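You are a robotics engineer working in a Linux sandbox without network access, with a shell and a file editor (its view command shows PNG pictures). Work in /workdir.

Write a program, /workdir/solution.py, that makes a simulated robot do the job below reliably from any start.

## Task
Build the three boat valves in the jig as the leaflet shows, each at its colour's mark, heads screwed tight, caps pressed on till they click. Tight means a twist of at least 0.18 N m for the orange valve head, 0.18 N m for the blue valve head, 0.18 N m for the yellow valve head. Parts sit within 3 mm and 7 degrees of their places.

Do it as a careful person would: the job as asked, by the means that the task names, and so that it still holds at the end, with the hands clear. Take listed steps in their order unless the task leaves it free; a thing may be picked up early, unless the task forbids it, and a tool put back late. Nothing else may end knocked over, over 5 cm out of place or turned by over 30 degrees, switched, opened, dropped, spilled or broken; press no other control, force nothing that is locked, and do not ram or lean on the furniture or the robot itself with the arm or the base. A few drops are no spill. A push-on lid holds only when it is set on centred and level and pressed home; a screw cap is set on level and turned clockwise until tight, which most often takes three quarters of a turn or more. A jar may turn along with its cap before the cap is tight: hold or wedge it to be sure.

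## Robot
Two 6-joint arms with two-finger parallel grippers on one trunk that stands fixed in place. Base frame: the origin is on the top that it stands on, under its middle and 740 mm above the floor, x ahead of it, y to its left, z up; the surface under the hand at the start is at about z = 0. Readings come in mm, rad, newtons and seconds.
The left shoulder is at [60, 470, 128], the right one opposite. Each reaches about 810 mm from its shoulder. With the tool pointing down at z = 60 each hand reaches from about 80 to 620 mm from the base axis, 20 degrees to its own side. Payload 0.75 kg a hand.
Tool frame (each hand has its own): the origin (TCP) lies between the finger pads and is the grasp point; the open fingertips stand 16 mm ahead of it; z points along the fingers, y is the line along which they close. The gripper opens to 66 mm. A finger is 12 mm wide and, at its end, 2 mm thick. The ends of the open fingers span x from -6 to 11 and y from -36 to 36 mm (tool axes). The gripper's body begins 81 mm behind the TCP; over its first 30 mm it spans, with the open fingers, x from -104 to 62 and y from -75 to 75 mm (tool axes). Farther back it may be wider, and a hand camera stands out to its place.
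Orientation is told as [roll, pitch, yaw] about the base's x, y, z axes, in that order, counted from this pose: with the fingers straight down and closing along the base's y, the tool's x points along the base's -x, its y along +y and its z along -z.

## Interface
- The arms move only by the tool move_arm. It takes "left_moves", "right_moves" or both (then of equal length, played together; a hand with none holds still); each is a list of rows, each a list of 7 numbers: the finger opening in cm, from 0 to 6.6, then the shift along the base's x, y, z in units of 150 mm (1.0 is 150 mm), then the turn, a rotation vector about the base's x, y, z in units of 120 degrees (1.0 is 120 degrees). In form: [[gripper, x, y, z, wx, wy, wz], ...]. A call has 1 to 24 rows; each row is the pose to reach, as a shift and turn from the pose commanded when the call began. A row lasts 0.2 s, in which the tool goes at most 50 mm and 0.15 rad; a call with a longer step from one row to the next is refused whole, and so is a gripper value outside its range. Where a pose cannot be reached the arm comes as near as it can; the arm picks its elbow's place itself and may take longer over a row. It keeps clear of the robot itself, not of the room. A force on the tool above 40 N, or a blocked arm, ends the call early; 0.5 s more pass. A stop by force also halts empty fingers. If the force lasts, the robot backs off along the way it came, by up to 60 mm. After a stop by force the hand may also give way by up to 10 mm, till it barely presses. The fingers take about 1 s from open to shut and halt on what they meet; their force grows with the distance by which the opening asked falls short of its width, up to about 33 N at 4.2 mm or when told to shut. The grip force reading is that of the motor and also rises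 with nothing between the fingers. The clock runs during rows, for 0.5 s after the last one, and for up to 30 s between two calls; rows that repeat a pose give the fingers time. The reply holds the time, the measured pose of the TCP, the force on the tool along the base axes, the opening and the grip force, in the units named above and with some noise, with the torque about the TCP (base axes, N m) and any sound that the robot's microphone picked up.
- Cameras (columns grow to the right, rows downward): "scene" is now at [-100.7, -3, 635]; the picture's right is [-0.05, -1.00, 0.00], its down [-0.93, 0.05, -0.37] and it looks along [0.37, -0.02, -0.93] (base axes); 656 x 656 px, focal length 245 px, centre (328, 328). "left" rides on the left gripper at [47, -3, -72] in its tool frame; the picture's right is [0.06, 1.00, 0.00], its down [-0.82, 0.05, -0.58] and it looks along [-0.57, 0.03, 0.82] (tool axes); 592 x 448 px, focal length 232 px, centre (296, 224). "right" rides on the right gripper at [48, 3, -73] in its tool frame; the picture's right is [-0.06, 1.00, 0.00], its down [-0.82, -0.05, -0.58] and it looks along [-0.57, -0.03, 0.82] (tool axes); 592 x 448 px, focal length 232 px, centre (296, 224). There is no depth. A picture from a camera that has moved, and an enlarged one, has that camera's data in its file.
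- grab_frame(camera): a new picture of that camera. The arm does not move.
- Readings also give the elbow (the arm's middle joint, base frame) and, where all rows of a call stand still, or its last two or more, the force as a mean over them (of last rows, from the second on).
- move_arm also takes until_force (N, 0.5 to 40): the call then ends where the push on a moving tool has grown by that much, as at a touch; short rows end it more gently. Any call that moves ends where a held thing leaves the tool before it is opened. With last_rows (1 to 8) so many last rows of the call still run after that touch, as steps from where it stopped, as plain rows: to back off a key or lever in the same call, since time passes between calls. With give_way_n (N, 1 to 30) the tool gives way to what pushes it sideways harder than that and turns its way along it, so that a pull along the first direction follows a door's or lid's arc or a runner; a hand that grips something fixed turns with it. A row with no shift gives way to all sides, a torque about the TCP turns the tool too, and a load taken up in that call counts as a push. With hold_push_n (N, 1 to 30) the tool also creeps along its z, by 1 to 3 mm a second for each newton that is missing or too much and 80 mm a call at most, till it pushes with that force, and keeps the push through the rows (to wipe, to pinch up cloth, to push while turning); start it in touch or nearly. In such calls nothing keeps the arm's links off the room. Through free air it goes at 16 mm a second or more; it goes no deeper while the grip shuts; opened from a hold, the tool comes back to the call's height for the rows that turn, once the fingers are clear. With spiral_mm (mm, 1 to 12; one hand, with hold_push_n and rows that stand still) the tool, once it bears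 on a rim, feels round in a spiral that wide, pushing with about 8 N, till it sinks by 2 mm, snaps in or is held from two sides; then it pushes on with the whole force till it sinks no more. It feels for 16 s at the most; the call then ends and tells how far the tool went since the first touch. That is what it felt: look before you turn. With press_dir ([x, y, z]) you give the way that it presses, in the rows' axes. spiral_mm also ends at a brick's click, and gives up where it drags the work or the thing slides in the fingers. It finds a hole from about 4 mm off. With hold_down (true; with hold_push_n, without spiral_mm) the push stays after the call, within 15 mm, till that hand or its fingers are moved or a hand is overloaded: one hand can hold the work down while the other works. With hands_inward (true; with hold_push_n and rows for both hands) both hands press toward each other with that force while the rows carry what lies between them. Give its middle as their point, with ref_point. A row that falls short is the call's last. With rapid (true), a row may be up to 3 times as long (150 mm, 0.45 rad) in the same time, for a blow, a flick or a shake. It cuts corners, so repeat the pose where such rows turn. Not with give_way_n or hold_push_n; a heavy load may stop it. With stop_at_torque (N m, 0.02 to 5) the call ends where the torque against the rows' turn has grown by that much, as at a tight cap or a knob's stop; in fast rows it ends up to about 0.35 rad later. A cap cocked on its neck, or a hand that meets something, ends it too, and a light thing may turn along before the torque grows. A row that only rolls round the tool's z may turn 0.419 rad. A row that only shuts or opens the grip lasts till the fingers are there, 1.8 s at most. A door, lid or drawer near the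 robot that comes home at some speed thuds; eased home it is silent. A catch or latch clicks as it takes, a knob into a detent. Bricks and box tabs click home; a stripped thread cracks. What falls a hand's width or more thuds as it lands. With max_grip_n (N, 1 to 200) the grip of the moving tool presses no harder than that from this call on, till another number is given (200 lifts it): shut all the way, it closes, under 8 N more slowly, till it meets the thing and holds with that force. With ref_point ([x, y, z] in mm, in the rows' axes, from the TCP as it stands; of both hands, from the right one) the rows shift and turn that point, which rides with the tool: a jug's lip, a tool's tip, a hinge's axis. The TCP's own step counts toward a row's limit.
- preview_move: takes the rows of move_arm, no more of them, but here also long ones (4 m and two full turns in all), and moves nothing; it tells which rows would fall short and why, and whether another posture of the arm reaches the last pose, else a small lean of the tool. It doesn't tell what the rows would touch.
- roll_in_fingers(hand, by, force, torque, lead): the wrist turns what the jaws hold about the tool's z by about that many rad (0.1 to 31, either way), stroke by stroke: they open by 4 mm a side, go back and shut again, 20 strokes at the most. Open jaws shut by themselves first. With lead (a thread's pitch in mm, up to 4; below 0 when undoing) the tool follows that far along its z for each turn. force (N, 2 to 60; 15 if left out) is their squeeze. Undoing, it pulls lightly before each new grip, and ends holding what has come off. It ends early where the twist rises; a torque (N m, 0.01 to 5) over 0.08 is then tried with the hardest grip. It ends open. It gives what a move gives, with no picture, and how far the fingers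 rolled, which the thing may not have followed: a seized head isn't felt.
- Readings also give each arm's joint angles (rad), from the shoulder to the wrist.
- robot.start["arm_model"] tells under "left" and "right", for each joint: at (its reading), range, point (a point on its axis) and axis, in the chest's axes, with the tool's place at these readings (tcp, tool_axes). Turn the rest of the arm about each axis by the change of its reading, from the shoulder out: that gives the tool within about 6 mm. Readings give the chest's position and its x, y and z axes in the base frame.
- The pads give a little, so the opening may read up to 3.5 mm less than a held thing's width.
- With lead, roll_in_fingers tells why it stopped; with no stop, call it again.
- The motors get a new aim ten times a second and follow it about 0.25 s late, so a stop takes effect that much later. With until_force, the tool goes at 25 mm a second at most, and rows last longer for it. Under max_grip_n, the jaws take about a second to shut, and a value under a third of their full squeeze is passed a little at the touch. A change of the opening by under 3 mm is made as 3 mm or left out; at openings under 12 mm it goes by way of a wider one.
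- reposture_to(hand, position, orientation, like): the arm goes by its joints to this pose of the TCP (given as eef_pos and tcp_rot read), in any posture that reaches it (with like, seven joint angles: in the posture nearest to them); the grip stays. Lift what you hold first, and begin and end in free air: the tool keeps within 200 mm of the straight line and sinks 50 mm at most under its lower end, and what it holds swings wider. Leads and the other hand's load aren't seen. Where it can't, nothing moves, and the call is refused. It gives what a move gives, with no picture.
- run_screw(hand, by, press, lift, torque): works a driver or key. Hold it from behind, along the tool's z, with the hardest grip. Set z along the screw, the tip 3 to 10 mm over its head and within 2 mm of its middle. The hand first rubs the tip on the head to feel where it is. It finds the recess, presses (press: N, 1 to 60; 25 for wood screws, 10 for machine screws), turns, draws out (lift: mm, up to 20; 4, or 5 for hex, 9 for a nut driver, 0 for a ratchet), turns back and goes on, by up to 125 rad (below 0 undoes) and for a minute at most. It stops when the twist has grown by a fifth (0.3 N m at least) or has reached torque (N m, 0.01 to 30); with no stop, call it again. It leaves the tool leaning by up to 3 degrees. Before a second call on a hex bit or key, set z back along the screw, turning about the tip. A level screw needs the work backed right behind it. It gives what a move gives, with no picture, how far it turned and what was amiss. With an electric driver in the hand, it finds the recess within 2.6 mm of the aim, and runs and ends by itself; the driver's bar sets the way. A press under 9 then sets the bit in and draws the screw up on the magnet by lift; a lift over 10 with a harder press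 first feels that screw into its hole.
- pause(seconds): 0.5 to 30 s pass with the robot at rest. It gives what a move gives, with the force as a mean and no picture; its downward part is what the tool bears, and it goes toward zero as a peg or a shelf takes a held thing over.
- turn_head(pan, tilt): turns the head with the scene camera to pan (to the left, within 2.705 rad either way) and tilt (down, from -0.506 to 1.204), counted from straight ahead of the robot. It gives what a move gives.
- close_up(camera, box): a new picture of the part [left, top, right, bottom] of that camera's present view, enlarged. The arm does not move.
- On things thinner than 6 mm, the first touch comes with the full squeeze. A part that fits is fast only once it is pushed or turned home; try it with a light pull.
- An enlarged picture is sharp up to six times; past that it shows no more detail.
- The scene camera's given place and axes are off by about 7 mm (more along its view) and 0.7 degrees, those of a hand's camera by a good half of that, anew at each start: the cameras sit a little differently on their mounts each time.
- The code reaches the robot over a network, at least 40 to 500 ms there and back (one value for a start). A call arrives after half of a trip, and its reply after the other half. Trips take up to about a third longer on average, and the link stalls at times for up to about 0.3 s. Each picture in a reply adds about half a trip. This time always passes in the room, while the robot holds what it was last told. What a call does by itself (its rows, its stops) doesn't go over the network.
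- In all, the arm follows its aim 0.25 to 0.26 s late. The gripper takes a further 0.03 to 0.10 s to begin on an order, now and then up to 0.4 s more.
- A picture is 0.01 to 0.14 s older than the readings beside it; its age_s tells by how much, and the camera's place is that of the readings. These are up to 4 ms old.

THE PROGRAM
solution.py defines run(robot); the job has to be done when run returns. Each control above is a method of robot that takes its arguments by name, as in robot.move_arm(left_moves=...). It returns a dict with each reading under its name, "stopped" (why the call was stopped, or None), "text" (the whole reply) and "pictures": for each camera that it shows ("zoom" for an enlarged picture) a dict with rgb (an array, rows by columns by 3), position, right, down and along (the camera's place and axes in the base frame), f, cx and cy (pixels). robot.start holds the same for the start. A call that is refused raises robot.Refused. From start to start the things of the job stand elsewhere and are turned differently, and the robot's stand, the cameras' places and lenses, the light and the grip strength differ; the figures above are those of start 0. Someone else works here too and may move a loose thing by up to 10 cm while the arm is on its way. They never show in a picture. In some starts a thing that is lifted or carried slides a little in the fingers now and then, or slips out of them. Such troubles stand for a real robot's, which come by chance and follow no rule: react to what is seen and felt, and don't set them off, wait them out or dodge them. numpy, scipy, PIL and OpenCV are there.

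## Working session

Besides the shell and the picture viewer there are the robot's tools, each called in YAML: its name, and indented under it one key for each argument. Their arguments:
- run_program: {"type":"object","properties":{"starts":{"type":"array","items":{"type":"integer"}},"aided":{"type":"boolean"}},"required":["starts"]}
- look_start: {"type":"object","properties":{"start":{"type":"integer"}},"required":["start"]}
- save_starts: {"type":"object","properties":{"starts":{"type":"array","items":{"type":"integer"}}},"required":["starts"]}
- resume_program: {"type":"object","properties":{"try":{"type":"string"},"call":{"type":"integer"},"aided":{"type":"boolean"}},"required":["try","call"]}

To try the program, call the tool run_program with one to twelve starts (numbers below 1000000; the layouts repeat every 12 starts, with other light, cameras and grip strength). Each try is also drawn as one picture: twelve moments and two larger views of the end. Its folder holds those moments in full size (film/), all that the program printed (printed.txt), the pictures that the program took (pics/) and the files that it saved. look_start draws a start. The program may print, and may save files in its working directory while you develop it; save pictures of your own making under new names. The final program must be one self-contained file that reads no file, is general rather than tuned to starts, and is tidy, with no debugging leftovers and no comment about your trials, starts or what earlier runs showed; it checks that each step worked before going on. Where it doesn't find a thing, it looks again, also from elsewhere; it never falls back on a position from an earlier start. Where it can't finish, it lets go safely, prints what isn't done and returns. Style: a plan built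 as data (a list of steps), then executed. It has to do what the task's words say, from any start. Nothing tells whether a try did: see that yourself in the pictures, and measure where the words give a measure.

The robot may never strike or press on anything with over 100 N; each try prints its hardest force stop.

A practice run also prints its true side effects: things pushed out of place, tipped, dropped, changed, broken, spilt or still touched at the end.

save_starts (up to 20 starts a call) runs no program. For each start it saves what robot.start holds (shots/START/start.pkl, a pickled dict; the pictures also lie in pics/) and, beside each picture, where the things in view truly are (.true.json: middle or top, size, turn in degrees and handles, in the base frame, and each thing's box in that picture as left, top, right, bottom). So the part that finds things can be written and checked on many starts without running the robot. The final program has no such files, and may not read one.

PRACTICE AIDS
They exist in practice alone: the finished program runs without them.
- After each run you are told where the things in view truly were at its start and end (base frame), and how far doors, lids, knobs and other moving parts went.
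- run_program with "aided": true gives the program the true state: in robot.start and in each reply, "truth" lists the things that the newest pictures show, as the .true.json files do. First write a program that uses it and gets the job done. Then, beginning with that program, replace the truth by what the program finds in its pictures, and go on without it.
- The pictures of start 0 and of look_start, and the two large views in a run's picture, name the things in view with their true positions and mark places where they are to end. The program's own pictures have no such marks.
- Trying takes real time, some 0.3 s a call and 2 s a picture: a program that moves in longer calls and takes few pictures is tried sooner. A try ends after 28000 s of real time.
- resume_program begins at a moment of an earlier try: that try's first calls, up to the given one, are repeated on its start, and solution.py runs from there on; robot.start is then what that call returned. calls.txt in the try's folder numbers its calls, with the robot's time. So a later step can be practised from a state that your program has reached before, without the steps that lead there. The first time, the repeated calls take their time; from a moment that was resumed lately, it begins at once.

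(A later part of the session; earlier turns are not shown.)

```bash
cd /workdir && cat src/a_geom.py src/b_vision.py
```

```text
"""Builds three boat valves in their jig: bases, poppets, seals, heads, caps.

Lengths are in mm, angles in rad, forces in N. A pose is a 4x4 matrix in the base frame.
A part's own frame has its origin under its middle and z along its axis.
"""
import re
from collections import namedtuple

import cv2
import numpy as np
from scipy.optimize import least_squares
from scipy.spatial.transform import Rotation

DEG = np.pi / 180


class Trouble(Exception):
    """A step did not work; it may be tried again."""


class Stopped(Trouble):
    """The robot ended a move early."""


class Missing(Trouble):
    """A part is not to be found."""


# ------------------------------------------------------------------ poses

def turn(vector):
    return cv2.Rodrigues(np.array(vector, float))[0]


def turn_of(matrix):
    return Rotation.from_matrix(matrix).as_rotvec()


def frame(place=(0, 0, 0), axes=None):
    pose = np.eye(4)
    pose[:3, 3] = place
    if axes is not None:
        pose[:3, :3] = axes
    return pose


def upright(x, y, z=0.0, yaw=0.0):
    return frame((x, y, z), turn((0, 0, yaw)))


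def nudge(change):
    """The pose made of a shift and a rotation vector."""
    return frame(change[:3], turn(change[3:]))


def change_of(pose):
    return np.r_[pose[:3, 3], turn_of(pose[:3, :3])]


def inverse(pose):
    return frame(-pose[:3, :3].T @ pose[:3, 3], pose[:3, :3].T)


def carry(pose, points):
    return np.asarray(points, float) @ pose[:3, :3].T + pose[:3, 3]


def lifted(pose, height):
    return frame((0, 0, height)) @ pose


def on_table(pose):
    return upright(*pose[:2, 3], 0, yaw_of(pose))


def yaw_of(pose):
    return np.arctan2(-pose[0, 1], pose[1, 1])


def tilt_of(pose):
    return np.arccos(np.clip(pose[2, 2], -1, 1))


def wrap(angle, period=2 * np.pi):
    return (angle + period / 2) % period - period / 2


def heading(way):
    return np.arctan2(way[1], way[0])


def apart(one, other):
    """Level distance between two poses."""
    return float(np.linalg.norm(one[:2, 3] - other[:2, 3]))


POINT_DOWN = frame(axes=np.diag([-1.0, 1.0, -1.0]))


# ------------------------------------------------------------------ shapes of the parts and the jig

def circle(radius, z, flat=np.inf):
    angle = np.linspace(0, 2 * np.pi, 72, endpoint=False)
    return np.c_[np.clip(radius * np.cos(angle), -flat, flat), radius * np.sin(angle), np.full(72, float(z))]


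def circles(*profile):
    return [circle(*ring) for ring in profile]


def rectangle(x, y, half_x, half_y, z):
    corners = np.array([(1, -1), (1, 1), (-1, 1), (-1, -1), (1, -1)]) * (half_x, half_y) + (x, y)
    sides = [np.linspace(a, b, 18, endpoint=False) for a, b in zip(corners, corners[1:])]
    return np.c_[np.vstack(sides), np.full(72, float(z))]


# A convex piece of a thing, given by loops of points. Its holes are seen where all their loops
# overlap, its creases on the side that faces the camera. Pieces are listed from the bottom up.
Piece = namedtuple("Piece", "loops holes creases", defaults=((), ()))

SHAPES = {
    "base": [Piece(circles((33, 0, 27), (33, 5, 27))),
             Piece(circles((22, 6.5), (22, 18)), creases=circles((22, 18))),
             Piece(circles((17.4, 26), (17.4, 32.9), (16.3, 34)), holes=[circles((14.3, 34), (13, 32.6))])],
    "poppet": [Piece(circles((12, 0), (12, 3.4))),
               Piece(circles((6, 4.3), (6, 24.5), (4.5, 26)))],
    "seal": [Piece(circles((23.5, 0), (23.5, 6.5), (22.3, 8)),
                   holes=[circles((19.7, 8), (18.5, 6.8), (18.5, 1), (19.6, 0))])],
    "head": [Piece(circles((24, 0), (24, 14.6), (22.8, 16))),
             Piece(circles((12.6, 16), (12.6, 26.5), (11.3, 28)), holes=[circles((8, 28))])],
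    "cap": [Piece(circles((17.5, 0), (17.5, 14.4), (16.1, 16)), creases=circles((17.5, 14.4)))],
}
RADIUS = {kind: max(np.hypot(*loop[:, :2].T).max() for piece in shape for loop in piece.loops)
          for kind, shape in SHAPES.items()}
HEIGHT = {kind: shape[-1].loops[-1][0, 2] for kind, shape in SHAPES.items()}
NECK_TOP = HEIGHT["base"]

# Heights of a part's underside over the pocket's floor: where it first meets the jig or the valve,
# where it rests when it is set on, and where it ends.
ENTRY = {"base": 7.0, "poppet": 34.0, "seal": 34.0, "head": 34.0, "cap": 54.0}
REST = {"base": 0.0, "poppet": 20.0, "seal": 32.0, "head": 32.0, "cap": 43.0}
SEAT = {"base": 0.0, "poppet": 20.0, "seal": 18.0, "head": 26.0, "cap": 42.0}

COLOURS = ("orange", "blue", "yellow")
JIG_HALF = np.array([53.0, 147.0])
JIG_FLOOR, JIG_TOP, JIG_BEVEL = 13.0, 20.0, 1.8
POCKET_PITCH, POCKET_HALF = 95.0, np.array([33.5, 27.5])
MARK_X, MARK_HALF = -43.3, (6.5, 25.0)
PLUMB_HEIGHTS = (JIG_FLOOR, JIG_TOP - JIG_BEVEL)


def jig_pieces(pocket_of):
    """The jig's frame with its pockets, and the coloured marks, as (piece, colour) pairs."""
    pockets = [[rectangle(0, y, *POCKET_HALF, z) for z in PLUMB_HEIGHTS]
               + [rectangle(0, y, *(POCKET_HALF + JIG_BEVEL), JIG_TOP)] for y in pocket_of.values()]
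    block = [rectangle(0, 0, *JIG_HALF, z) for z in PLUMB_HEIGHTS]
    block.append(rectangle(0, 0, *(JIG_HALF - JIG_BEVEL), JIG_TOP))
    marks = [(Piece([rectangle(MARK_X, y, *MARK_HALF, JIG_TOP)]), colour) for colour, y in pocket_of.items()]
    return [(Piece(block, holes=pockets), "dark")] + marks


def part_points(kind):
    return np.vstack([loop[::6] for piece in SHAPES[kind] for loop in piece.loops])


def part_pieces(kind, colour, pose=np.eye(4)):
    """A part at a pose, as (piece, colour) pairs."""
    def moved(loops):
        return [carry(pose, loop) for loop in loops]
    return [(Piece(moved(piece.loops), [moved(hole) for hole in piece.holes], moved(piece.creases)), colour)
            for piece in SHAPES[kind]]


# One finger in the tool frame, y counted from its inner face: the two corners of its tip,
# and the ways that its edges run back from them.
TIP_FRONT, TIP_BACK = np.array([7.8, 0.0, 16.7]), np.array([-1.6, -0.2, 16.3])
TIP_THICK = np.array([0.0, 2.35, 0.0])
EDGE_FRONT, EDGE_BACK = np.array([0.21, 0.408, -1.0]), np.array([-0.373, 0.106, -1.0])
TIP_AHEAD = 16.5


# ------------------------------------------------------------------ seeing

TABLE_TINT = np.array([0.79, 1.0, 0.91])
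HUES = {"orange": (2, 36), "yellow": (38, 72), "blue": (200, 250)}

# Points on a thing's visible edges in its own frame, the way each edge runs (with the thing
# on its left in the picture), and the colour that the thing has there.
Edges = namedtuple("Edges", "points ways colours")
Fit = namedtuple("Fit", "pose support count weight")


def fill(mask, outline, value):
    cv2.fillPoly(mask, [np.round((outline - 0.5) * 16).astype(np.int32)], value, shift=4)


def hull_of(pixels):
    return cv2.convexHull(pixels.astype(np.float32), clockwise=True, returnPoints=False)[:, 0]


def depth_inside(outline, pixels):
    """How far the pixels lie inside a convex outline; negative outside."""
    way = np.roll(outline, -1, 0) - outline
    inward = np.c_[way[:, 1], -way[:, 0]] / np.maximum(np.linalg.norm(way, axis=1), 1e-9)[:, None]
    return (pixels @ inward.T - (outline * inward).sum(1)).min(1)


class Shot:
    """One picture, the pose of its camera, and what can be measured in it."""

    def __init__(self, picture, camera_now, balance=None):
        self.camera_now, self.camera = camera_now, camera_now()
        self.focal, self.centre = picture["f"], np.array([picture["cx"], picture["cy"]])
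        self.rgb = cv2.GaussianBlur(np.asarray(picture["rgb"], np.float32), (0, 0), 0.8)
        self.size = np.array(self.rgb.shape[1::-1])
        self.clear = np.ones(self.rgb.shape[:2], np.uint8)
        table = self.table_colour()
        self.balance = TABLE_TINT * table[1] / table if balance is None else balance
        self.masks = self.colour_masks(table[1])

    def table_colour(self):
        """The usual colour of the greener part of what lies where the table is."""
        pixels = np.mgrid[2:self.size[0]:6, 2:self.size[1]:6].reshape(2, -1).T
        places, colours = self.on_level(pixels, 0), self.rgb[pixels[:, 1], pixels[:, 0]]
        red, green, blue = colours.T
        lead = (2 * green - red - blue) / (green + 30)
        likely = (np.abs(places[:, :2] - (280, 0)) < (380, 650)).all(1) & (green > 50)
        likely &= (blue > 0.65 * green) & (blue < 1.15 * green) & (red < 1.1 * green)
        if likely.sum() < 20:
            return TABLE_TINT * max(np.median(green), 50)
        return np.median(colours[likely & (lead >= 0.7 * np.quantile(lead[likely], 0.9))], axis=0)

    def colour_masks(self, usual):
        """What has which colour; light and dark are judged against the table nearby."""
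        rgb = self.rgb * self.balance.astype(np.float32)
        hue, strength, value = np.moveaxis(cv2.cvtColor(rgb, cv2.COLOR_RGB2HSV), 2, 0)
        greenness = (rgb[..., 1] - rgb[..., 0]) / (rgb[..., 1] + 10)
        table = (greenness > 0.11) & (hue > 100) & (hue < 195) & (value > 0.4 * usual)
        light, share = (cv2.GaussianBlur(np.float32(image[::8, ::8]), (0, 0), 6) for image in (value * table, table))
        level = cv2.resize(np.float32((light + 0.02 * usual) / (share + 0.02)), tuple(self.size))
        masks = {name: (hue > low) & (hue < high) & (strength > 0.5) & (value > 0.14 * level)
                 for name, (low, high) in HUES.items()}
        tinted = np.any(list(masks.values()), axis=0)
        masks["table"] = table & (value > 0.55 * level)
        masks["white"] = (greenness < 0.11) & (strength < 0.25) & (value > 0.62 * level)
        masks["black"] = (value < 0.45 * level) & ~tinted
        masks["rubber"] = (value < 0.3 * level) & ~tinted
        masks["dark"] = (value < 0.62 * level) & ~tinted & ~masks["table"]
        return {name: mask.astype(np.float32) for name, mask in masks.items()}

    def project(self, points, pose=np.eye(4)):
        local = carry(inverse(self.camera) @ pose, points)
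        return self.centre + self.focal * local[..., :2] / np.maximum(local[..., 2:], 1.0)

    def on_level(self, pixels, z):
        """Where the rays through these pixels meet the level plane at height z."""
        flat = (np.asarray(pixels, float) - self.centre) / self.focal
        rays = np.concatenate([flat, np.ones(flat.shape[:-1] + (1,))], -1) @ self.camera[:3, :3].T
        return self.camera[:3, 3] + rays * (z - self.camera[2, 3]) / np.minimum(rays[..., 2:], -1e-3)

    def scale_at(self, point):
        """Pixels per mm at a point."""
        return self.focal / max(carry(inverse(self.camera), point)[2], 1.0)

    @staticmethod
    def sample(image, pixels):
        grid = (np.atleast_3d(pixels) if pixels.ndim == 3 else pixels[None]).astype(np.float32) - 0.5
        values = cv2.remap(image, grid, None, cv2.INTER_LINEAR, borderMode=cv2.BORDER_CONSTANT)
        return values if pixels.ndim == 3 else values[0]

    def block(self, outline):
        """Marks a part of the picture as hidden."""
        fill(self.clear, np.clip(outline, -5000, 5000), 0)

    def hide(self, parts):
        for part in parts:
            if carry(inverse(self.camera), part.pose[:3, 3])[2] > 50:
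                for piece, _ in part.pieces:
                    self.block(self.outline(piece, part.pose))

    def outline(self, piece, pose):
        pixels = self.project(np.vstack(piece.loops), pose)
        return pixels[hull_of(pixels)]

    def silhouette(self, pieces, pose, corner, size, see_through=False):
        mask = np.zeros(size[::-1], np.uint8)
        for piece, _ in pieces:
            fill(mask, self.outline(piece, pose) - corner, 1)
        if see_through:
            points = self.trace_hole(pieces[0][0].holes[0], pose)[0]
            pixels = self.project(points, pose)
            if len(pixels) > 2:
                fill(mask, pixels[hull_of(pixels)] - corner, 0)
        return mask

    def trace(self, points, pose):
        """Evenly spread points and ways along the outline of some points."""
        pixels = self.project(points, pose)
        order = hull_of(pixels)
        order = np.r_[order, order[0]]
        lengths = np.minimum(np.linalg.norm(np.diff(pixels[order], axis=0), axis=1), 150)
        run = np.r_[0, np.cumsum(lengths)]
        marks = np.linspace(0, run[-1], int(np.clip(run[-1] / 4, 12, 160)), endpoint=False)
        side = np.searchsorted(run, marks, side="right") - 1
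        ways = np.diff(points[order], axis=0)[side]
        return points[order][side] + ways * ((marks - run[side]) / lengths[side])[:, None], ways

    def trace_hole(self, loops, pose):
        outlines = [pixels[hull_of(pixels)] for pixels in (self.project(loop, pose) for loop in loops)]
        points, ways = (np.vstack(rows) for rows in zip(*(self.trace(loop, pose) for loop in loops)))
        pixels = self.project(points, pose)
        rim = np.all([depth_inside(outline, pixels) > -0.05 for outline in outlines], axis=0)
        return points[rim], -ways[rim]

    def edges(self, pieces, pose):
        """The edges of a thing that no nearer piece of it hides."""
        eye = carry(inverse(pose), self.camera[:3, 3])
        outlines = [self.outline(piece, pose) for piece, _ in pieces]
        found = []
        for index, (piece, colour) in enumerate(pieces):
            above = eye[2] > piece.loops[-1][0, 2]
            lines = [self.trace(np.vstack(piece.loops), pose)]
            lines += [self.trace_hole(hole, pose) for hole in piece.holes if above]
            for loop in piece.creases:
                points, ways = self.trace(loop, pose)
                front = depth_inside(outlines[index], self.project(points, pose)) > 4
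                front &= ((points - loop.mean(0)) * (eye - points))[:, :2].sum(1) > 0
                lines.append((points[front], ways[front]))
            points, ways = (np.vstack(rows) for rows in zip(*lines))
            pixels = self.project(points, pose)
            seen = np.ones(len(points), bool)
            for outline in outlines[index + 1:] if above else outlines[:index]:
                seen &= depth_inside(outline, pixels) < -2.5
            if colour is not None:
                found.append((points[seen], ways[seen], np.full(seen.sum(), colour, dtype="U8")))
        return Edges(*(np.concatenate(rows) for rows in zip(*found)))

    def search(self, edges, pose, reach):
        """Looks across each edge for the picture's edge. Returns those in view, their normals,
        the pixels found, and whether one was found."""
        pixels = self.project(edges.points, pose)
        ways = edges.ways / np.linalg.norm(edges.ways, axis=1)[:, None]
        along = self.project(edges.points + 0.05 * ways, pose) - pixels
        out = np.c_[-along[:, 1], along[:, 0]] / np.maximum(np.linalg.norm(along, axis=1), 1e-9)[:, None]
        steps = np.arange(-reach - 2.5, reach + 2.51, 0.5)
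        lines = pixels[:, None] + out[:, None] * steps[:, None]
        clear = self.sample(cv2.erode(self.clear, np.ones((5, 5), np.uint8), borderValue=0), lines) > 0
        colours = self.sample(self.rgb, lines)
        own = np.zeros(clear.shape, np.float32)
        for name in np.unique(edges.colours):
            own[edges.colours == name] = self.sample(self.masks[name], lines[edges.colours == name])
        slope = np.linalg.norm(colours[:, 6:-4] - colours[:, 4:-6], axis=2)
        steps, rows = steps[5:-5], np.arange(len(pixels))
        leaving = np.clip(own[:, :-10] - own[:, 10:], 0, 1)
        peak = (slope >= np.roll(slope, 1, 1)) & (slope >= np.roll(slope, -1, 1)) & clear[:, 5:-5] & (slope > 5)
        peak[:, [0, -1]] = False
        score = np.sqrt(slope) * peak * np.maximum(own[:, :-10], own[:, 1:-9]) * (1 + leaving)
        best = np.clip((score * np.exp(-0.5 * (steps / reach) ** 2)).argmax(1), 1, len(steps) - 2)
        before, top, after = (slope[rows, best + k] for k in (-1, 0, 1))
        offset = steps[best] + 0.25 * (before - after) / np.minimum(before - 2 * top + after, -1e-6)
        in_view = clear[:, clear.shape[1] // 2]
        return in_view, out, pixels + out * offset[:, None], in_view & (score[rows, best] > 1)

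    def fit(self, thing, guess, doubt, reaches=(10, 6, 3, 2), start=None, known=0):
        """Fits a thing (its pieces or its edges) to the picture. doubt is how far its pose may be
        from the guess: three shifts and three turns in its own axes. known is the weight of an earlier fit."""
        pose = guess if start is None else start
        prior = np.diag(1 / np.asarray(doubt, float) ** 2) + known
        weight, support, count = np.zeros((6, 6)), 0.0, 0
        for reach in reaches:
            edges = thing if isinstance(thing, Edges) else self.edges(thing, pose)
            if len(edges.points) < 8:
                break
            in_view, out, pixels, found = self.search(edges, pose, reach)
            count = int(in_view.sum())
            if found.sum() < 8:
                return Fit(pose, 0.0, count, np.zeros((6, 6)))
            points, out, pixels = edges.points[found], out[found], pixels[found]
            for _ in range(5):
                relative = inverse(self.camera) @ pose
                local = carry(relative, points)
                miss = ((self.project(points, pose) - pixels) * out).sum(1)
                pull = np.c_[out, -(out * local[:, :2]).sum(1) / local[:, 2]] * (self.focal / local[:, 2:])
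                pull = pull @ relative[:3, :3]
                slopes = np.c_[pull, np.cross(points, pull)]
                trust = 1 / (1 + (miss / (0.25 * reach)) ** 2) / max(1.0, 0.3 * reach) ** 2
                weight = slopes.T @ (slopes * trust[:, None])
                drift = change_of(inverse(guess) @ pose)
                pose = pose @ nudge(-np.linalg.solve(weight + prior, slopes.T @ (trust * miss) + prior @ drift))
            support = float((np.abs(miss) < 1.0).sum() / max(count, 1))
        return Fit(pose, support, count, weight)

    def match(self, kind, colour, pose, span):
        """Slides a part's silhouette over the picture by up to span pixels. Returns how well it
        covers its colour at best (up to 1), and the pose for that."""
        pieces = part_pieces(kind, colour)
        pixels = np.vstack([self.outline(piece, pose) for piece, _ in pieces])
        rim = max(2, int(round(3.5 * self.scale_at(pose[:3, 3]))))
        corner = np.floor(pixels.min(0)).astype(int) - rim - 1
        size = np.ceil(pixels.max(0)).astype(int) + rim + 1 - corner
        if size.max() > 500:
            return 0.0, pose
        inside = self.silhouette(pieces, pose, corner, size, see_through=kind == "seal")
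        around = cv2.dilate(inside, cv2.getStructuringElement(cv2.MORPH_ELLIPSE, (2 * rim + 1,) * 2)) - inside
        move = np.float32([[1, 0, span - corner[0]], [0, 1, span - corner[1]]])
        clear, own = (cv2.warpAffine(image, move, tuple(size + 2 * span), flags=cv2.INTER_NEAREST)
                      for image in (self.clear.astype(np.float32), self.masks[colour] * self.clear))

        def share(image, region):
            return cv2.matchTemplate(image, region.astype(np.float32), cv2.TM_CCORR) / max(region.sum(), 1)
        seen = share(clear, inside)
        score = share(own, inside) / np.maximum(seen, 0.6) - share(own, around) / np.maximum(share(clear, around), 0.3)
        _, best, _, spot = cv2.minMaxLoc(score)
        middle = carry(pose, (0, 0, HEIGHT[kind] / 2))
        shift = self.on_level(self.project(middle) + spot - span, middle[2]) - middle
        return best, frame(shift) @ pose

    def patches(self, colour, height):
        """The places, at a height, of those patches of a colour that may be parts, and their sizes in mm."""
        mask = cv2.morphologyEx((self.masks[colour] * self.clear).astype(np.uint8), cv2.MORPH_OPEN, np.ones((2, 2)))
        _, _, boxes, middles = cv2.connectedComponentsWithStats(mask)
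        found = []
        for box, middle in zip(boxes[1:], middles[1:]):
            place = self.on_level(middle + 0.5, height)
            scale = self.scale_at(place)
            if 180 < box[4] / scale ** 2 < 12000 and max(box[2:4]) / scale < 220:
                found.append((place, max(box[2:4]) / scale))
        return found

    def table_share(self, place, radius):
        """How much of a ring round a place shows the table."""
        pixels = self.project(circle(radius, 0) + (*place, 0))
        clear = self.sample(self.clear, pixels) > 0
        return self.sample(self.masks["table"], pixels)[clear].sum() / max(clear.sum(), 12)

    def standing_parts(self, kinds, colour, wanted):
        """Parts of one colour that stand on the table where wanted(place) allows,
        as (score, kind, pose), the best first."""
        found = []
        for place, size in self.patches(colour, HEIGHT[kinds[0]] / 3):
            scale = self.scale_at(place)
            for kind in kinds if wanted(place[:2]) else ():
                span = int(max(size / 2 - 0.5 * RADIUS[kind], 6) * scale) + 2
                _, pose = self.match(kind, colour, upright(*place[:2]), span)
                yaws = np.arange(0, 180, 15) * DEG if kind == "base" else [0.0]
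                score, pose = max((self.match(kind, colour, upright(*pose[:2, 3], 0, yaw), int(5 * scale) + 2)
                                   for yaw in yaws), key=lambda result: result[0])
                if score > 0.55 and self.table_share(pose[:2, 3], RADIUS[kind] + 14) > 0.4:
                    found.append((score, kind, pose))
        return distinct(found)

    def lying_guesses(self, kind, colour, place, size, floors):
        """The likeliest poses of a part that makes a patch, if it may lie anyhow on one of these floors."""
        pixel, scale, guesses = self.project(place), self.scale_at(place), []
        span = int(max(size / 2 - 0.7 * RADIUS[kind], 6) * scale) + 2
        for axes in attitudes(kind):
            cloud = part_points(kind) @ axes.T
            for floor in floors:
                middle = self.on_level(pixel, floor + cloud[:, 2].mean() - cloud[:, 2].min())
                guesses.append(self.match(kind, colour, frame(middle - cloud.mean(0), axes), span))
        return [pose for score, pose in sorted(guesses, key=lambda guess: -guess[0])[:10] if score > 0.4]


def attitudes(kind):
    """Turns that sample the ways in which a part may lie."""
    tilts = np.array([20, 45] if kind == "seal" else [20, 45, 70, 90, 110, 135]) * DEG
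    spins = np.arange(0, 180, 30) * DEG if kind == "base" else [0]
    ways = [(0, 0)] + [(way, tilt) for tilt in tilts for way in np.arange(0, 360, 30) * DEG]
    ways += [(0, np.pi)] if kind in ("head", "cap") else []
    return [Rotation.from_euler("ZYZ", (way, tilt, spin)).as_matrix() for way, tilt in ways for spin in spins]


def distinct(found):
    """The best of those finds that claim the same spot."""
    kept = []
    for score, kind, pose in sorted(found, key=lambda find: -find[0]):
        if all(apart(pose, other) > 0.7 * (RADIUS[kind] + RADIUS[name]) for _, name, other in kept):
            kept.append((score, kind, pose))
    return kept


def camera_of(picture):
    axes = np.c_[picture["right"], picture["down"], picture["along"]]
    return frame(picture["position"], Rotation.from_matrix(axes).as_matrix())


def finger_edges(opening):
    """The edges round both fingertips, in the tool frame."""
    back = np.linspace(4, 30, 12)[:, None]
    points = np.vstack([TIP_FRONT + TIP_THICK + back * EDGE_FRONT,
                        TIP_FRONT + np.linspace(0.2, 0.8, 8)[:, None] * (TIP_BACK - TIP_FRONT),
                        TIP_BACK + back * EDGE_BACK]) + (0, opening / 2, 0)
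    ways = np.repeat([-EDGE_FRONT, TIP_BACK - TIP_FRONT, EDGE_BACK], (12, 8, 12), axis=0)
    mirror = np.array([1, -1, 1])
    return Edges(np.vstack([points, points * mirror]), np.vstack([ways, -ways * mirror]), np.full(64, "black"))


def finger_outlines(opening):
    """Loops in the tool frame that cover the two fingers as the hand's camera sees them."""
    knuckle = TIP_FRONT + TIP_THICK + 48 * EDGE_FRONT
    heel = TIP_BACK + 100 * EDGE_BACK
    loop = np.array([TIP_BACK, TIP_FRONT, TIP_FRONT + TIP_THICK, knuckle, knuckle + (2, 150, 0),
                     heel + (0, 150, 0), heel]) + (0, opening / 2, 0)
    return loop, loop * (1, -1, 1)


def marks_in(shot):
    """A first pose of the jig, and where each colour's pocket lies along it, from its three marks."""
    spots = {}
    for colour in COLOURS:
        mask = (shot.masks[colour] * shot.clear).astype(np.uint8)
        spots[colour] = []
        for contour in cv2.findContours(mask, cv2.RETR_EXTERNAL, cv2.CHAIN_APPROX_SIMPLE)[0]:
            middle, sides, _ = cv2.minAreaRect(shot.on_level(contour[:, 0] + 0.5, JIG_TOP)[:, :2].astype(np.float32))
            if 35 < max(sides) < 62 and 5 < min(sides) < 21:
                spots[colour].append(np.array(middle))
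    rows = [(a, b, c) for a in spots[COLOURS[0]] for b in spots[COLOURS[1]] for c in spots[COLOURS[2]]]
    for row in rows:
        middle = np.mean(row, axis=0)
        way = max(row, key=lambda spot: np.linalg.norm(spot - middle)) - middle
        poses = [upright(*middle, 0, np.arctan2(-way[0], way[1]) + half) @ frame((-MARK_X, 0, 0))
                 for half in (0, np.pi)]
        pose = max(poses, key=lambda pose: shot.sample(shot.masks["dark"], shot.project(
            rectangle(-MARK_X, 0, 3, 130, JIG_TOP), pose)).mean())
        local = carry(inverse(pose), np.c_[row, np.zeros(3)])
        slots = np.round(local[:, 1] / POCKET_PITCH) * POCKET_PITCH
        if len(set(slots)) == 3 and np.abs(local[:, :2] - np.c_[np.full(3, MARK_X), slots]).max() < 10:
            return pose, dict(zip(COLOURS, slots))
    return None


def table_ends(shot):
    """The middle of the leaflet's foot, as a pose whose x points behind it (or None),
    and the x at which the table's back rail stands."""
    x, y = np.meshgrid(np.arange(300, 900, 3.0), np.arange(-600, 600, 5.0))
    pixels = shot.project(np.stack([x, y, 0 * x], -1))
    table, white = (shot.sample(shot.masks[name], pixels) for name in ("table", "white"))
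    table = cv2.blur(table, (5, 1)) > 0.6
    ends = np.where(table.any(1), x.shape[1] - table[:, ::-1].argmax(1), 0).clip(0, x.shape[1] - 8)
    rows = np.arange(len(ends))
    points = np.c_[x[rows, ends], y[:, 0]]
    pale = np.mean([white[rows, ends + k] for k in range(2, 8)], axis=0) > 0.4
    foot, best = points[pale & (ends > 0)], []
    for slope in np.arange(-0.4, 0.4, 0.01):
        depth = foot[:, 0] - slope * foot[:, 1]
        best = max([best] + [foot[np.abs(depth - level) < 5] for level in depth[::8]], key=len)
    rail = np.quantile(points[:, 0], 0.8) - 10
    if len(best) < 30:
        return None, rail
    slope, depth = np.polyfit(best[:, 1], best[:, 0], 1)
    middle = np.quantile(best[:, 1], (0.03, 0.97)).mean()
    return upright(depth + slope * middle, middle, 0, -np.arctan(slope)), rail


def jig_near(shot, guess, pocket_of):
    """The jig's rough pose, where the camera may look up to 9 degrees off."""
    patches = {colour: rectangle(MARK_X, y, 3, 21, JIG_TOP)[::4] for colour, y in pocket_of.items()}
    patches["white"] = np.vstack([rectangle(0, y, 24, 19, JIG_FLOOR)[::4] for y in pocket_of.values()])
    patches["dark"] = rectangle(0, 0, 44, 140, JIG_TOP)
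    patches["table"] = rectangle(0, 0, *(JIG_HALF + 12), 0)
    swings = np.arange(-0.16, 0.161, 0.0125)
    relative = inverse(shot.camera) @ guess
    poses = [shot.camera @ frame(axes=turn((a, b, 0))) @ relative for a in swings for b in swings]
    score = 0
    for colour, points in patches.items():
        pixels = np.array([shot.project(points, pose) for pose in poses])
        score = score + shot.sample((shot.masks[colour] - 0.4) * shot.clear, pixels).sum(1)
    return poses[np.argmax(score)]
```

```bash
cd /workdir && cat src/c_arm.py src/d_room.py
```

```text
# ------------------------------------------------------------------ one arm

JOINTS = [0, 1, 3, 4, 5, 6]
OPEN = 66.0
ROW_UNITS = np.repeat([150, 120 * DEG], 3)
PLAY = np.array([3.0, 11.0, 6.0, 2.2, 1.5, 1.5]) / 1000        # half the lag that friction can hold
STIFFNESS = np.array([300.0, 345.0, 355.0, 76.0, 76.0, 9.5]) * 1000
SMALLEST_TURN = np.array([0.8, 0.8, 0.8, 1.5, 1.0, 3.0]) / 1000
STRAIGHTEST_ELBOW = 0.5
IDLE_PUSH = 1.5                                                # what the force reads on the way down in free air


def between(one, other, share):
    axes = turn(share * turn_of(other[:3, :3] @ one[:3, :3].T)) @ one[:3, :3]
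    return frame(one[:3, 3] + share * (other[:3, 3] - one[:3, 3]), axes)


def gap(one, other):
    """The shift and the turn, in base axes, from one pose to the other."""
    return np.r_[other[:3, 3] - one[:3, 3], turn_of(other[:3, :3] @ one[:3, :3].T)]


class Arm:
    """An arm's kinematics, corrected by calibration, and moves that allow for its joints' friction."""

    def __init__(self, robot, side):
        self.robot, self.side = robot, side
        model, chest = robot.start["arm_model"][side], np.array(robot.start["chest position"])
        self.zero, self.limits = np.array(model["at"])[JOINTS], np.array(model["range"])[JOINTS]
        self.pivots, axes = np.array(model["point"])[JOINTS] + chest, np.array(model["axis"])[JOINTS]
        self.axes = axes / np.linalg.norm(axes, axis=1)[:, None]
        self.rest = frame(model["tcp"] + chest, Rotation.from_matrix(np.transpose(model["tool_axes"])).as_matrix())
        self.shoulder = self.pivots[0, :2]
        self.offsets, self.mount_error = np.zeros(6), np.zeros(6)
        self.opening, self.play, self.preload = OPEN, PLAY.copy(), np.zeros(6)
        self.part, self.held, self.clicked = None, np.eye(4), False
        self.clockwise = -np.sign(self.axes[5, 2])
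        self.take(robot.start)
        self.aim = self.joints
        self.mount = inverse(self.forward(self.joints)) @ camera_of(robot.start["pictures"][side])

    def chain(self, joints):
        """The tool's pose and its Jacobian."""
        axes, place, columns = np.eye(3), np.zeros(3), []
        for axis, pivot, angle in zip(self.axes, self.pivots, joints - self.zero):
            columns.append((axes @ axis, axes @ pivot + place))
            step = turn(axis * angle)
            axes, place = axes @ step, place + axes @ (pivot - step @ pivot)
        pose = frame(place, axes) @ self.rest
        spins, pivots = np.moveaxis(columns, 1, 0)
        return pose, np.c_[np.cross(spins, pose[:3, 3] - pivots), spins].T

    def forward(self, joints):
        return self.chain(joints)[0]

    def solve(self, pose, joints):
        """The joint angles near the given ones that give a pose, or None."""
        for _ in range(20):
            now, jacobian = self.chain(joints)
            step = np.linalg.lstsq(jacobian, gap(now, pose), rcond=None)[0]
            joints = joints + step / max(1.0, np.abs(step).max() / 0.4)
            if np.abs(step).max() < 1e-4:
                return joints
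        return None

    def posture_near(self, tool, joints):
        """The joint readings near the given ones that truly put the tool at a pose."""
        found = self.solve(tool, joints + self.offsets)
        if found is None:
            raise Trouble(f"the {self.side} hand cannot reach there")
        return found - self.offsets

    def toward(self, point):
        return heading(point[:2] - self.shoulder)

    def distance_to(self, pose):
        return float(np.linalg.norm(pose[:2, 3] - self.shoulder))

    def posture_for(self, tool):
        """The joint readings that truly put the tool at a pose, or None where that is out of easy reach."""
        swing = wrap(self.toward(carry(tool, (0, 0, -200))) - self.toward(carry(self.rest, (0, 0, -200))))
        roll = yaw_of(tool) - yaw_of(self.rest) - swing
        guess = self.zero + (swing * self.axes[0, 2], 0, 0, 0, 0, roll * self.axes[5, 2])
        joints = self.solve(tool, guess)
        if joints is None:
            return None
        joints = wrap(joints - self.offsets)
        within = (joints > self.limits[:, 0] + 0.12) & (joints < self.limits[:, 1] - 0.12)
        return joints if within.all() and joints[2] > STRAIGHTEST_ELBOW and joints[4] > 0.3 else None

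    def take(self, reply):
        """Takes in a reply. The TCP's place is read more finely than the joints, and refines them."""
        self.reply = reply
        self.clicked |= any(word in str(reply.get("heard")) for word in ("snap", "click"))
        joints = self.reading("joint angles")[JOINTS]
        pose, jacobian = self.chain(joints)
        self.joints = joints + np.linalg.pinv(jacobian[:3]) @ (self.reading("eef_pos") - pose[:3, 3])

    def reading(self, name):
        return np.array(self.reply[f"{self.side}_{name}"], float)

    @property
    def tool(self):
        return self.forward(self.joints + self.offsets)

    @property
    def width(self):
        return float(self.reading("grip_width"))

    @property
    def bearing(self):
        """How hard the tool bears down on something."""
        return self.reading("contact_force")[2] - IDLE_PUSH

    def eye(self, joints):
        return self.forward(joints + self.offsets) @ self.mount @ nudge(self.mount_error)

    def rows(self, aims):
        """Joint aims as the argument of a move."""
        origin = self.forward(self.aim)
        rows = [[self.opening / 10, *(gap(origin, self.forward(aim)) / ROW_UNITS)] for aim in aims]
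        return {f"{self.side}_moves": np.array(rows).tolist()}

    def allows(self, tool):
        """Whether the arm can come down on a pose, and a little round it, without meeting the robot itself."""
        shifts = ((0, 0, 40), (5, 5, -5), (5, -5, -5), (-5, -5, -5), (-5, 5, -5))
        postures = [self.posture_for(frame(shift) @ tool) for shift in shifts]
        if any(posture is None for posture in postures):
            return False
        way = list(np.linspace(self.aim, postures[0], 8)[1:-1])
        short = self.robot.preview_move(**self.rows(way + postures)).get(f"{self.side} hand would fall short", "")
        note("preview", short[:150])
        return all(int(row) <= len(way) for row in re.findall(r"\d+", short.split("(")[0]))

    def send(self, aims, **options):
        """Plays joint aims as rows. Raises Stopped if the robot ends the move early or stays far short."""
        for first in range(0, len(aims), 20):
            batch = aims[first:first + 20]
            try:
                self.take(self.robot.move_arm(**self.rows(batch), **options))
            except self.robot.Refused as refusal:
                raise Trouble(f"the {self.side} hand's move was refused: {refusal}") from None
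            self.aim = batch[-1]
            miss = np.linalg.norm(gap(self.forward(self.joints), self.forward(self.aim))[:3])
            short = "out of reach" in self.reply["text"] and miss > 18 and batch[-1] is aims[-1]
            if self.reply["stopped"] or short:
                self.aim, self.preload = self.joints, np.zeros(6)
                raise Stopped(f"the {self.side} hand was stopped: {self.reply['stopped'] or 'out of reach'}")

    def grip(self, opening, squeeze=200):
        """Opens or shuts the fingers, with the joints' aims eased so that the tool does not creep."""
        if self.preload.any():
            aim, self.preload = self.aim - self.preload, np.zeros(6)
            self.send([aim])
        self.opening = opening
        self.send([self.aim] * 3, **({} if opening else {"max_grip_n": squeeze}))

    def follow(self, postures, pace=30.0, rests=1):
        """Goes through joint postures at up to pace mm a row. Each joint's aim leads it by the
        lag that its friction holds, which is learnt from the misses."""
        lag, before = self.aim - self.joints - self.preload, self.preload
        aims, last, preload = [self.aim], self.joints, self.preload
        for posture in postures:
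            moving = np.abs(posture - last) > SMALLEST_TURN
            preload = np.where(moving, np.sign(posture - last) * self.play, preload)
            posture = np.where(moving, posture, last)
            start, end = last + lag + preload, posture + lag + preload
            size = np.abs(self.chain(last)[1] @ (posture - last)).reshape(2, 3)
            size = np.maximum(size, np.abs(self.chain(posture)[1] @ (posture - last)).reshape(2, 3))
            count = int(max(np.linalg.norm(size, axis=1) / (pace, 0.1))) + 1
            aims += [start + (end - start) * (k + 1) / count for k in range(count)]
            last = posture
        short = np.abs(last - self.joints).max() < 0.08
        self.preload = preload
        self.send(aims[1:] + aims[-1:] * rests)
        if short:
            reversed_ = before * preload < 0
            self.play += 0.15 * reversed_ * np.sign(preload) * (last - self.joints)
            self.play = np.clip(self.play, 0.4 * PLAY, 2 * PLAY)
            self.preload = np.sign(preload) * self.play

    def slide(self, goal, **options):
        """Moves the tool along a straight line."""
        start, postures = self.tool, [self.joints]
        count = int(np.linalg.norm(gap(start, goal)[:3]) / 25) + 1
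        for k in range(count):
            postures.append(self.posture_near(between(start, goal, (k + 1) / count), postures[-1]))
        self.follow(postures[1:], **options)

    def rise(self, height):
        self.slide(lifted(self.tool, height), rests=2)

    def press(self, goal, most, step=1.5, till_click=False):
        """Goes straight down to a pose in small steps, pushing with up to most newtons, and eases off.
        The aim leads the joints by as much as the push bends them, so the tool does not drift.
        Returns the height that is left."""
        def posture_at(height):
            return self.posture_near(lifted(goal, height), self.joints)
        lag, push, moving, stalls = self.aim - self.joints, 0.0, 1.0, 0
        left = self.tool[2, 3] - goal[2, 3]
        track = []  # dev
        for _ in range(60):
            arrived = self.clicked if till_click else left < 2 and stalls > 2
            if arrived or left < 0.4 or self.bearing > most or push > most + 10:
                break
            stride, moving = (step, moving) if push else (min(step, left), 1.0)
            posture = posture_at(left - moving * stride)
            if not push:
                way = posture - self.joints
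                preload = np.where(np.abs(way) > SMALLEST_TURN, np.sign(way) * self.play, self.preload)
                lag, self.preload = lag + 0.55 * (preload - self.preload), preload
            down = -self.chain(self.joints)[1][2]
            give = down @ (down / STIFFNESS)
            aim = posture + lag + down / STIFFNESS * (push + (1 - moving) * stride / give)
            self.send([(self.aim + aim) / 2, aim, aim])
            sunk = left - (self.tool[2, 3] - goal[2, 3])
            left, moving = left - sunk, np.clip(sunk / stride, 0, 1)
            if push or self.bearing > 2:
                push = max(push + (stride - sunk) / give, 0)
                lag += 0.4 * (posture_at(left) - self.joints)
            else:
                lag += 0.7 * (posture - self.joints)
            stalls = stalls + 1 if moving < 0.25 and push else 0
            track.append("%.1f/%.0f/%.0f/%.1f" % (left, push, self.bearing, apart(goal, self.tool)))  # dev
        note("press", *track)
        if push > 1:
            self.send([self.joints + lag] * 2)
        return left

    def land(self, goal, within):
        """Comes down slowly on a pose, and again from above till friction lets the tool land close enough.
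        Returns the height that is left."""
        for attempt in range(5):
            if attempt:
                self.rise(10)
            self.slide(lifted(goal, 6), pace=4)
            left = self.press(goal, 5)
            if apart(self.tool, goal) < within * (1 + 0.15 * attempt) and left > -1.5:
                break
        return left

    def roll(self, angle, pace=0.4, push=0, **options):
        """Turns the wrist clockwise by an angle, while the tool pushes down with push newtons.
        The turning shakes the other joints out of their friction's hold."""
        change, before = np.r_[np.zeros(5), self.clockwise * angle], self.joints
        count = int(abs(angle) / pace) + 1
        if push:
            options["hold_push_n"] = push
        self.send([self.aim + change * min(k + 1, count) / count for k in range(count + 1)], **options)
        eased = -np.sign(self.chain(self.joints)[1][2]) if push else (self.preload + before - self.joints) / self.play
        self.preload = np.r_[np.clip(eased[:5], -1, 1), np.sign(change[5])] * self.play


# ------------------------------------------------------------------ calibration

class Calibration:
    """What is known of the joints' offsets, the cameras' mounts and the jig's place.
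    Every fit of a thing in a picture adds to it."""

    def __init__(self, arms):
        arm_doubt = [0.03, 0.02, 0.02, 0.05, 0.05, 0.05, 5, 5, 7, 0.006, 0.006, 0.006]
        self.doubt = np.r_[arm_doubt * 2, 6, 6, 10, 0.012, 0.012, 0.012, 500, 500, 0.4, 1]
        self.root, self.state = np.diag(1 / self.doubt), np.zeros(34)
        self.scene_error, self.jig_place = self.state[24:30], self.state[30:]
        for arm, first in zip(arms, (0, 12)):
            arm.offsets, arm.mount_error = self.state[first:first + 6], self.state[first + 6:first + 12]

    @property
    def jig(self):
        return upright(*self.jig_place)

    def learn(self, miss, fit, rows=slice(0, 6), noise=(0.3, 0.002)):
        """Adjusts the state so that miss(), the error of a fitted pose in its own axes, gets small.
        Returns whether the fit was plausible; if not, nothing changes."""
        spread = np.linalg.inv(fit.weight + 1e-4 * np.eye(6)) + np.diag(np.repeat(noise, 3) ** 2)
        whiten, known = np.linalg.inv(np.linalg.cholesky(spread[rows, rows])), self.state.copy()

        def misses(state):
            self.state[:] = state
            return np.r_[whiten @ miss()[rows], self.root @ (state - known)]
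        result = least_squares(misses, known, x_scale=self.doubt, method="lm", max_nfev=300)
        plausible = result.cost < 25
        self.state[:] = result.x if plausible else known
        if plausible:
            self.root = np.linalg.qr(result.jac, mode="r")
        return plausible


# ------------------------------------------------------------------ what stands in the room

class Part:
    """A part, and how well it matched its picture. On a valve, seated tells that it was seen in its final place."""

    def __init__(self, kind, colour, pose, score):
        self.kind, self.colour, self.pose, self.score, self.seated = kind, colour, pose, score, False

    def __str__(self):
        return f"{self.colour} {self.kind}"

    @property
    def likely(self):
        return self.score > (0.6 if self.kind == "seal" else 0.7)

    @property
    def pieces(self):
        return part_pieces(self.kind, self.colour)

    @property
    def points(self):
        return carry(self.pose, part_points(self.kind))

    @property
    def standing(self):
        return tilt_of(self.pose) < 5 * DEG and abs(self.pose[2, 3]) < 4

    @property
    def posts(self):
        """Upright cylinders (x, y, radius, top) that hold the part."""
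        clouds = [carry(self.pose, np.vstack(piece.loops)) for piece in SHAPES[self.kind]]
        return [(*cloud.mean(0)[:2], np.hypot(*(cloud - cloud.mean(0))[:, :2].T).max(), cloud[:, 2].max())
                for cloud in clouds]


def valve_pieces(parts):
    """The pieces of a valve as far as it is built. A part that has play, or is not yet seated,
    only hides what may lie behind it."""
    pieces = parts[0].pieces
    for part in parts[1:]:
        seat = SEAT[part.kind]
        if part.kind == "poppet":
            pieces.append((Piece(circles((7, NECK_TOP), (7, seat + HEIGHT["poppet"]))), None))
        elif part.seated:
            pieces += part_pieces(part.kind, part.colour, frame((0, 0, seat)))
        else:
            radius = RADIUS[part.kind] + 2
            pieces.append((Piece(circles((radius, seat), (radius, ENTRY[part.kind] + HEIGHT[part.kind]))), None))
    return sorted(pieces, key=lambda pair: pair[0].loops[-1][0, 2])


def hand_points(opening):
    """Points all over the hand, in the tool frame."""
    back = np.array([0, 5, 10, 16, 24, 34, 48, 70])[:, None]
    finger = np.vstack([tip + thick * TIP_THICK + back * (way[0], thick * EDGE_FRONT[1], -1)
                        for tip, way in ((TIP_FRONT, EDGE_FRONT), (TIP_BACK, EDGE_BACK)) for thick in (0, 1)])
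    finger = np.vstack([finger, (finger[8:16] + finger[24:]) / 2]) + (0, opening / 2, 0)
    body = np.mgrid[-104:62:8j, -75:75:7j, -171:-81:3j].reshape(3, -1).T
    camera = np.mgrid[25:70:3j, -22:22:3j, -56:-55].reshape(3, -1).T
    return np.vstack([finger, finger * (1, -1, 1), body, camera])


class Room:
    """The things that a hand has to keep clear of."""

    LEAFLET_HALF, LEAFLET_DEPTH, LEAFLET_HEIGHT, LEAFLET_LEAN, RAIL_HEIGHT = 210, 195, 265, 0.45, 135
    TRUNK_LEAN = np.array([-0.2, 0.0, 1.0])
    ARM_FOOT = ((0, 114, 10), (0, 76, 88), (0, 48, 165), (-110, 62, 72), (-180, 62, 72))    # x, radius, top

    def __init__(self, arms, calibration):
        self.calibration = calibration
        self.posts = [(0, 0, 50, 30)] + [(*(arm.shoulder + (x, 0)), radius, top)
                                         for arm in arms for x, radius, top in self.ARM_FOOT]
        self.loose, self.built, self.pocket_of = [], {colour: [] for colour in COLOURS}, {}
        self.leaflet, self.rail, self.misses, self.patches = None, np.inf, [], []

    def pocket(self, colour):
        """The pose of a base that sits in this colour's pocket."""
        return self.calibration.jig @ upright(0, self.pocket_of[colour], JIG_FLOOR, np.pi / 2)

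    @property
    def parts(self):
        return sum(self.built.values(), self.loose)

    def add(self, parts):
        """Takes in parts that were seen, the surest first, unless their spot is taken.
        What a hand has looked for there in vain is less sure."""
        for part in sorted(parts, key=lambda part: -part.score):
            part.score -= 0.2 * sum(apart(part.pose, miss) < 12 for miss in self.misses)
            if all(apart(part.pose, other.pose) > 25 for other in self.loose):
                self.loose.append(part)

    def clearance(self, points, without=()):
        """The least distance from these points to anything but the table and some parts."""
        posts = np.array(self.posts + [post for part in self.parts if part not in without for post in part.posts])
        height = points[:, 2]
        beside = np.linalg.norm(points[:, None, :2] - posts[:, :2], axis=2) - posts[:, 2]
        gaps = [np.maximum(beside, height[:, None] - posts[:, 3]).min(1),
                np.maximum(self.rail - points[:, 0], height - self.RAIL_HEIGHT) - 10,
                np.linalg.norm(points - height[:, None] * self.TRUNK_LEAN, axis=1) - 40]
        if self.pocket_of:
            local = carry(inverse(self.calibration.jig), points)
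            gaps.append(np.c_[np.abs(local[:, :2]) - JIG_HALF, height - JIG_TOP].max(1))
        if self.leaflet is not None:
            behind, aside, _ = carry(inverse(self.leaflet), points).T
            gaps.append(np.max([self.LEAFLET_LEAN * height - behind, behind - self.LEAFLET_DEPTH,
                                np.abs(aside) - self.LEAFLET_HALF, height - self.LEAFLET_HEIGHT], axis=0) - 10)
        return float(np.min(gaps))

    def off_jig(self, place):
        """How far a place lies outside the jig."""
        return (np.abs(carry(inverse(self.calibration.jig), (*place[:2], 0))[:2]) - JIG_HALF).max()

    def on_free_table(self, place):
        """Whether a loose part could stand at a place."""
        point = np.array([[*place, 1.0]])
        fixed = [np.linalg.norm(place - post[:2]) > post[2] - 15 for post in np.array(self.posts)]
        behind_leaflet = False
        if self.leaflet is not None:
            behind, aside, _ = carry(inverse(self.leaflet), point)[0]
            behind_leaflet = behind > 0 and abs(aside) < self.LEAFLET_HALF + 0.2 * behind
        on_top = -150 < place[0] < self.rail and abs(place[1]) < 660
        return all(fixed) and on_top and self.off_jig(place) > 0 and not behind_leaflet
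```

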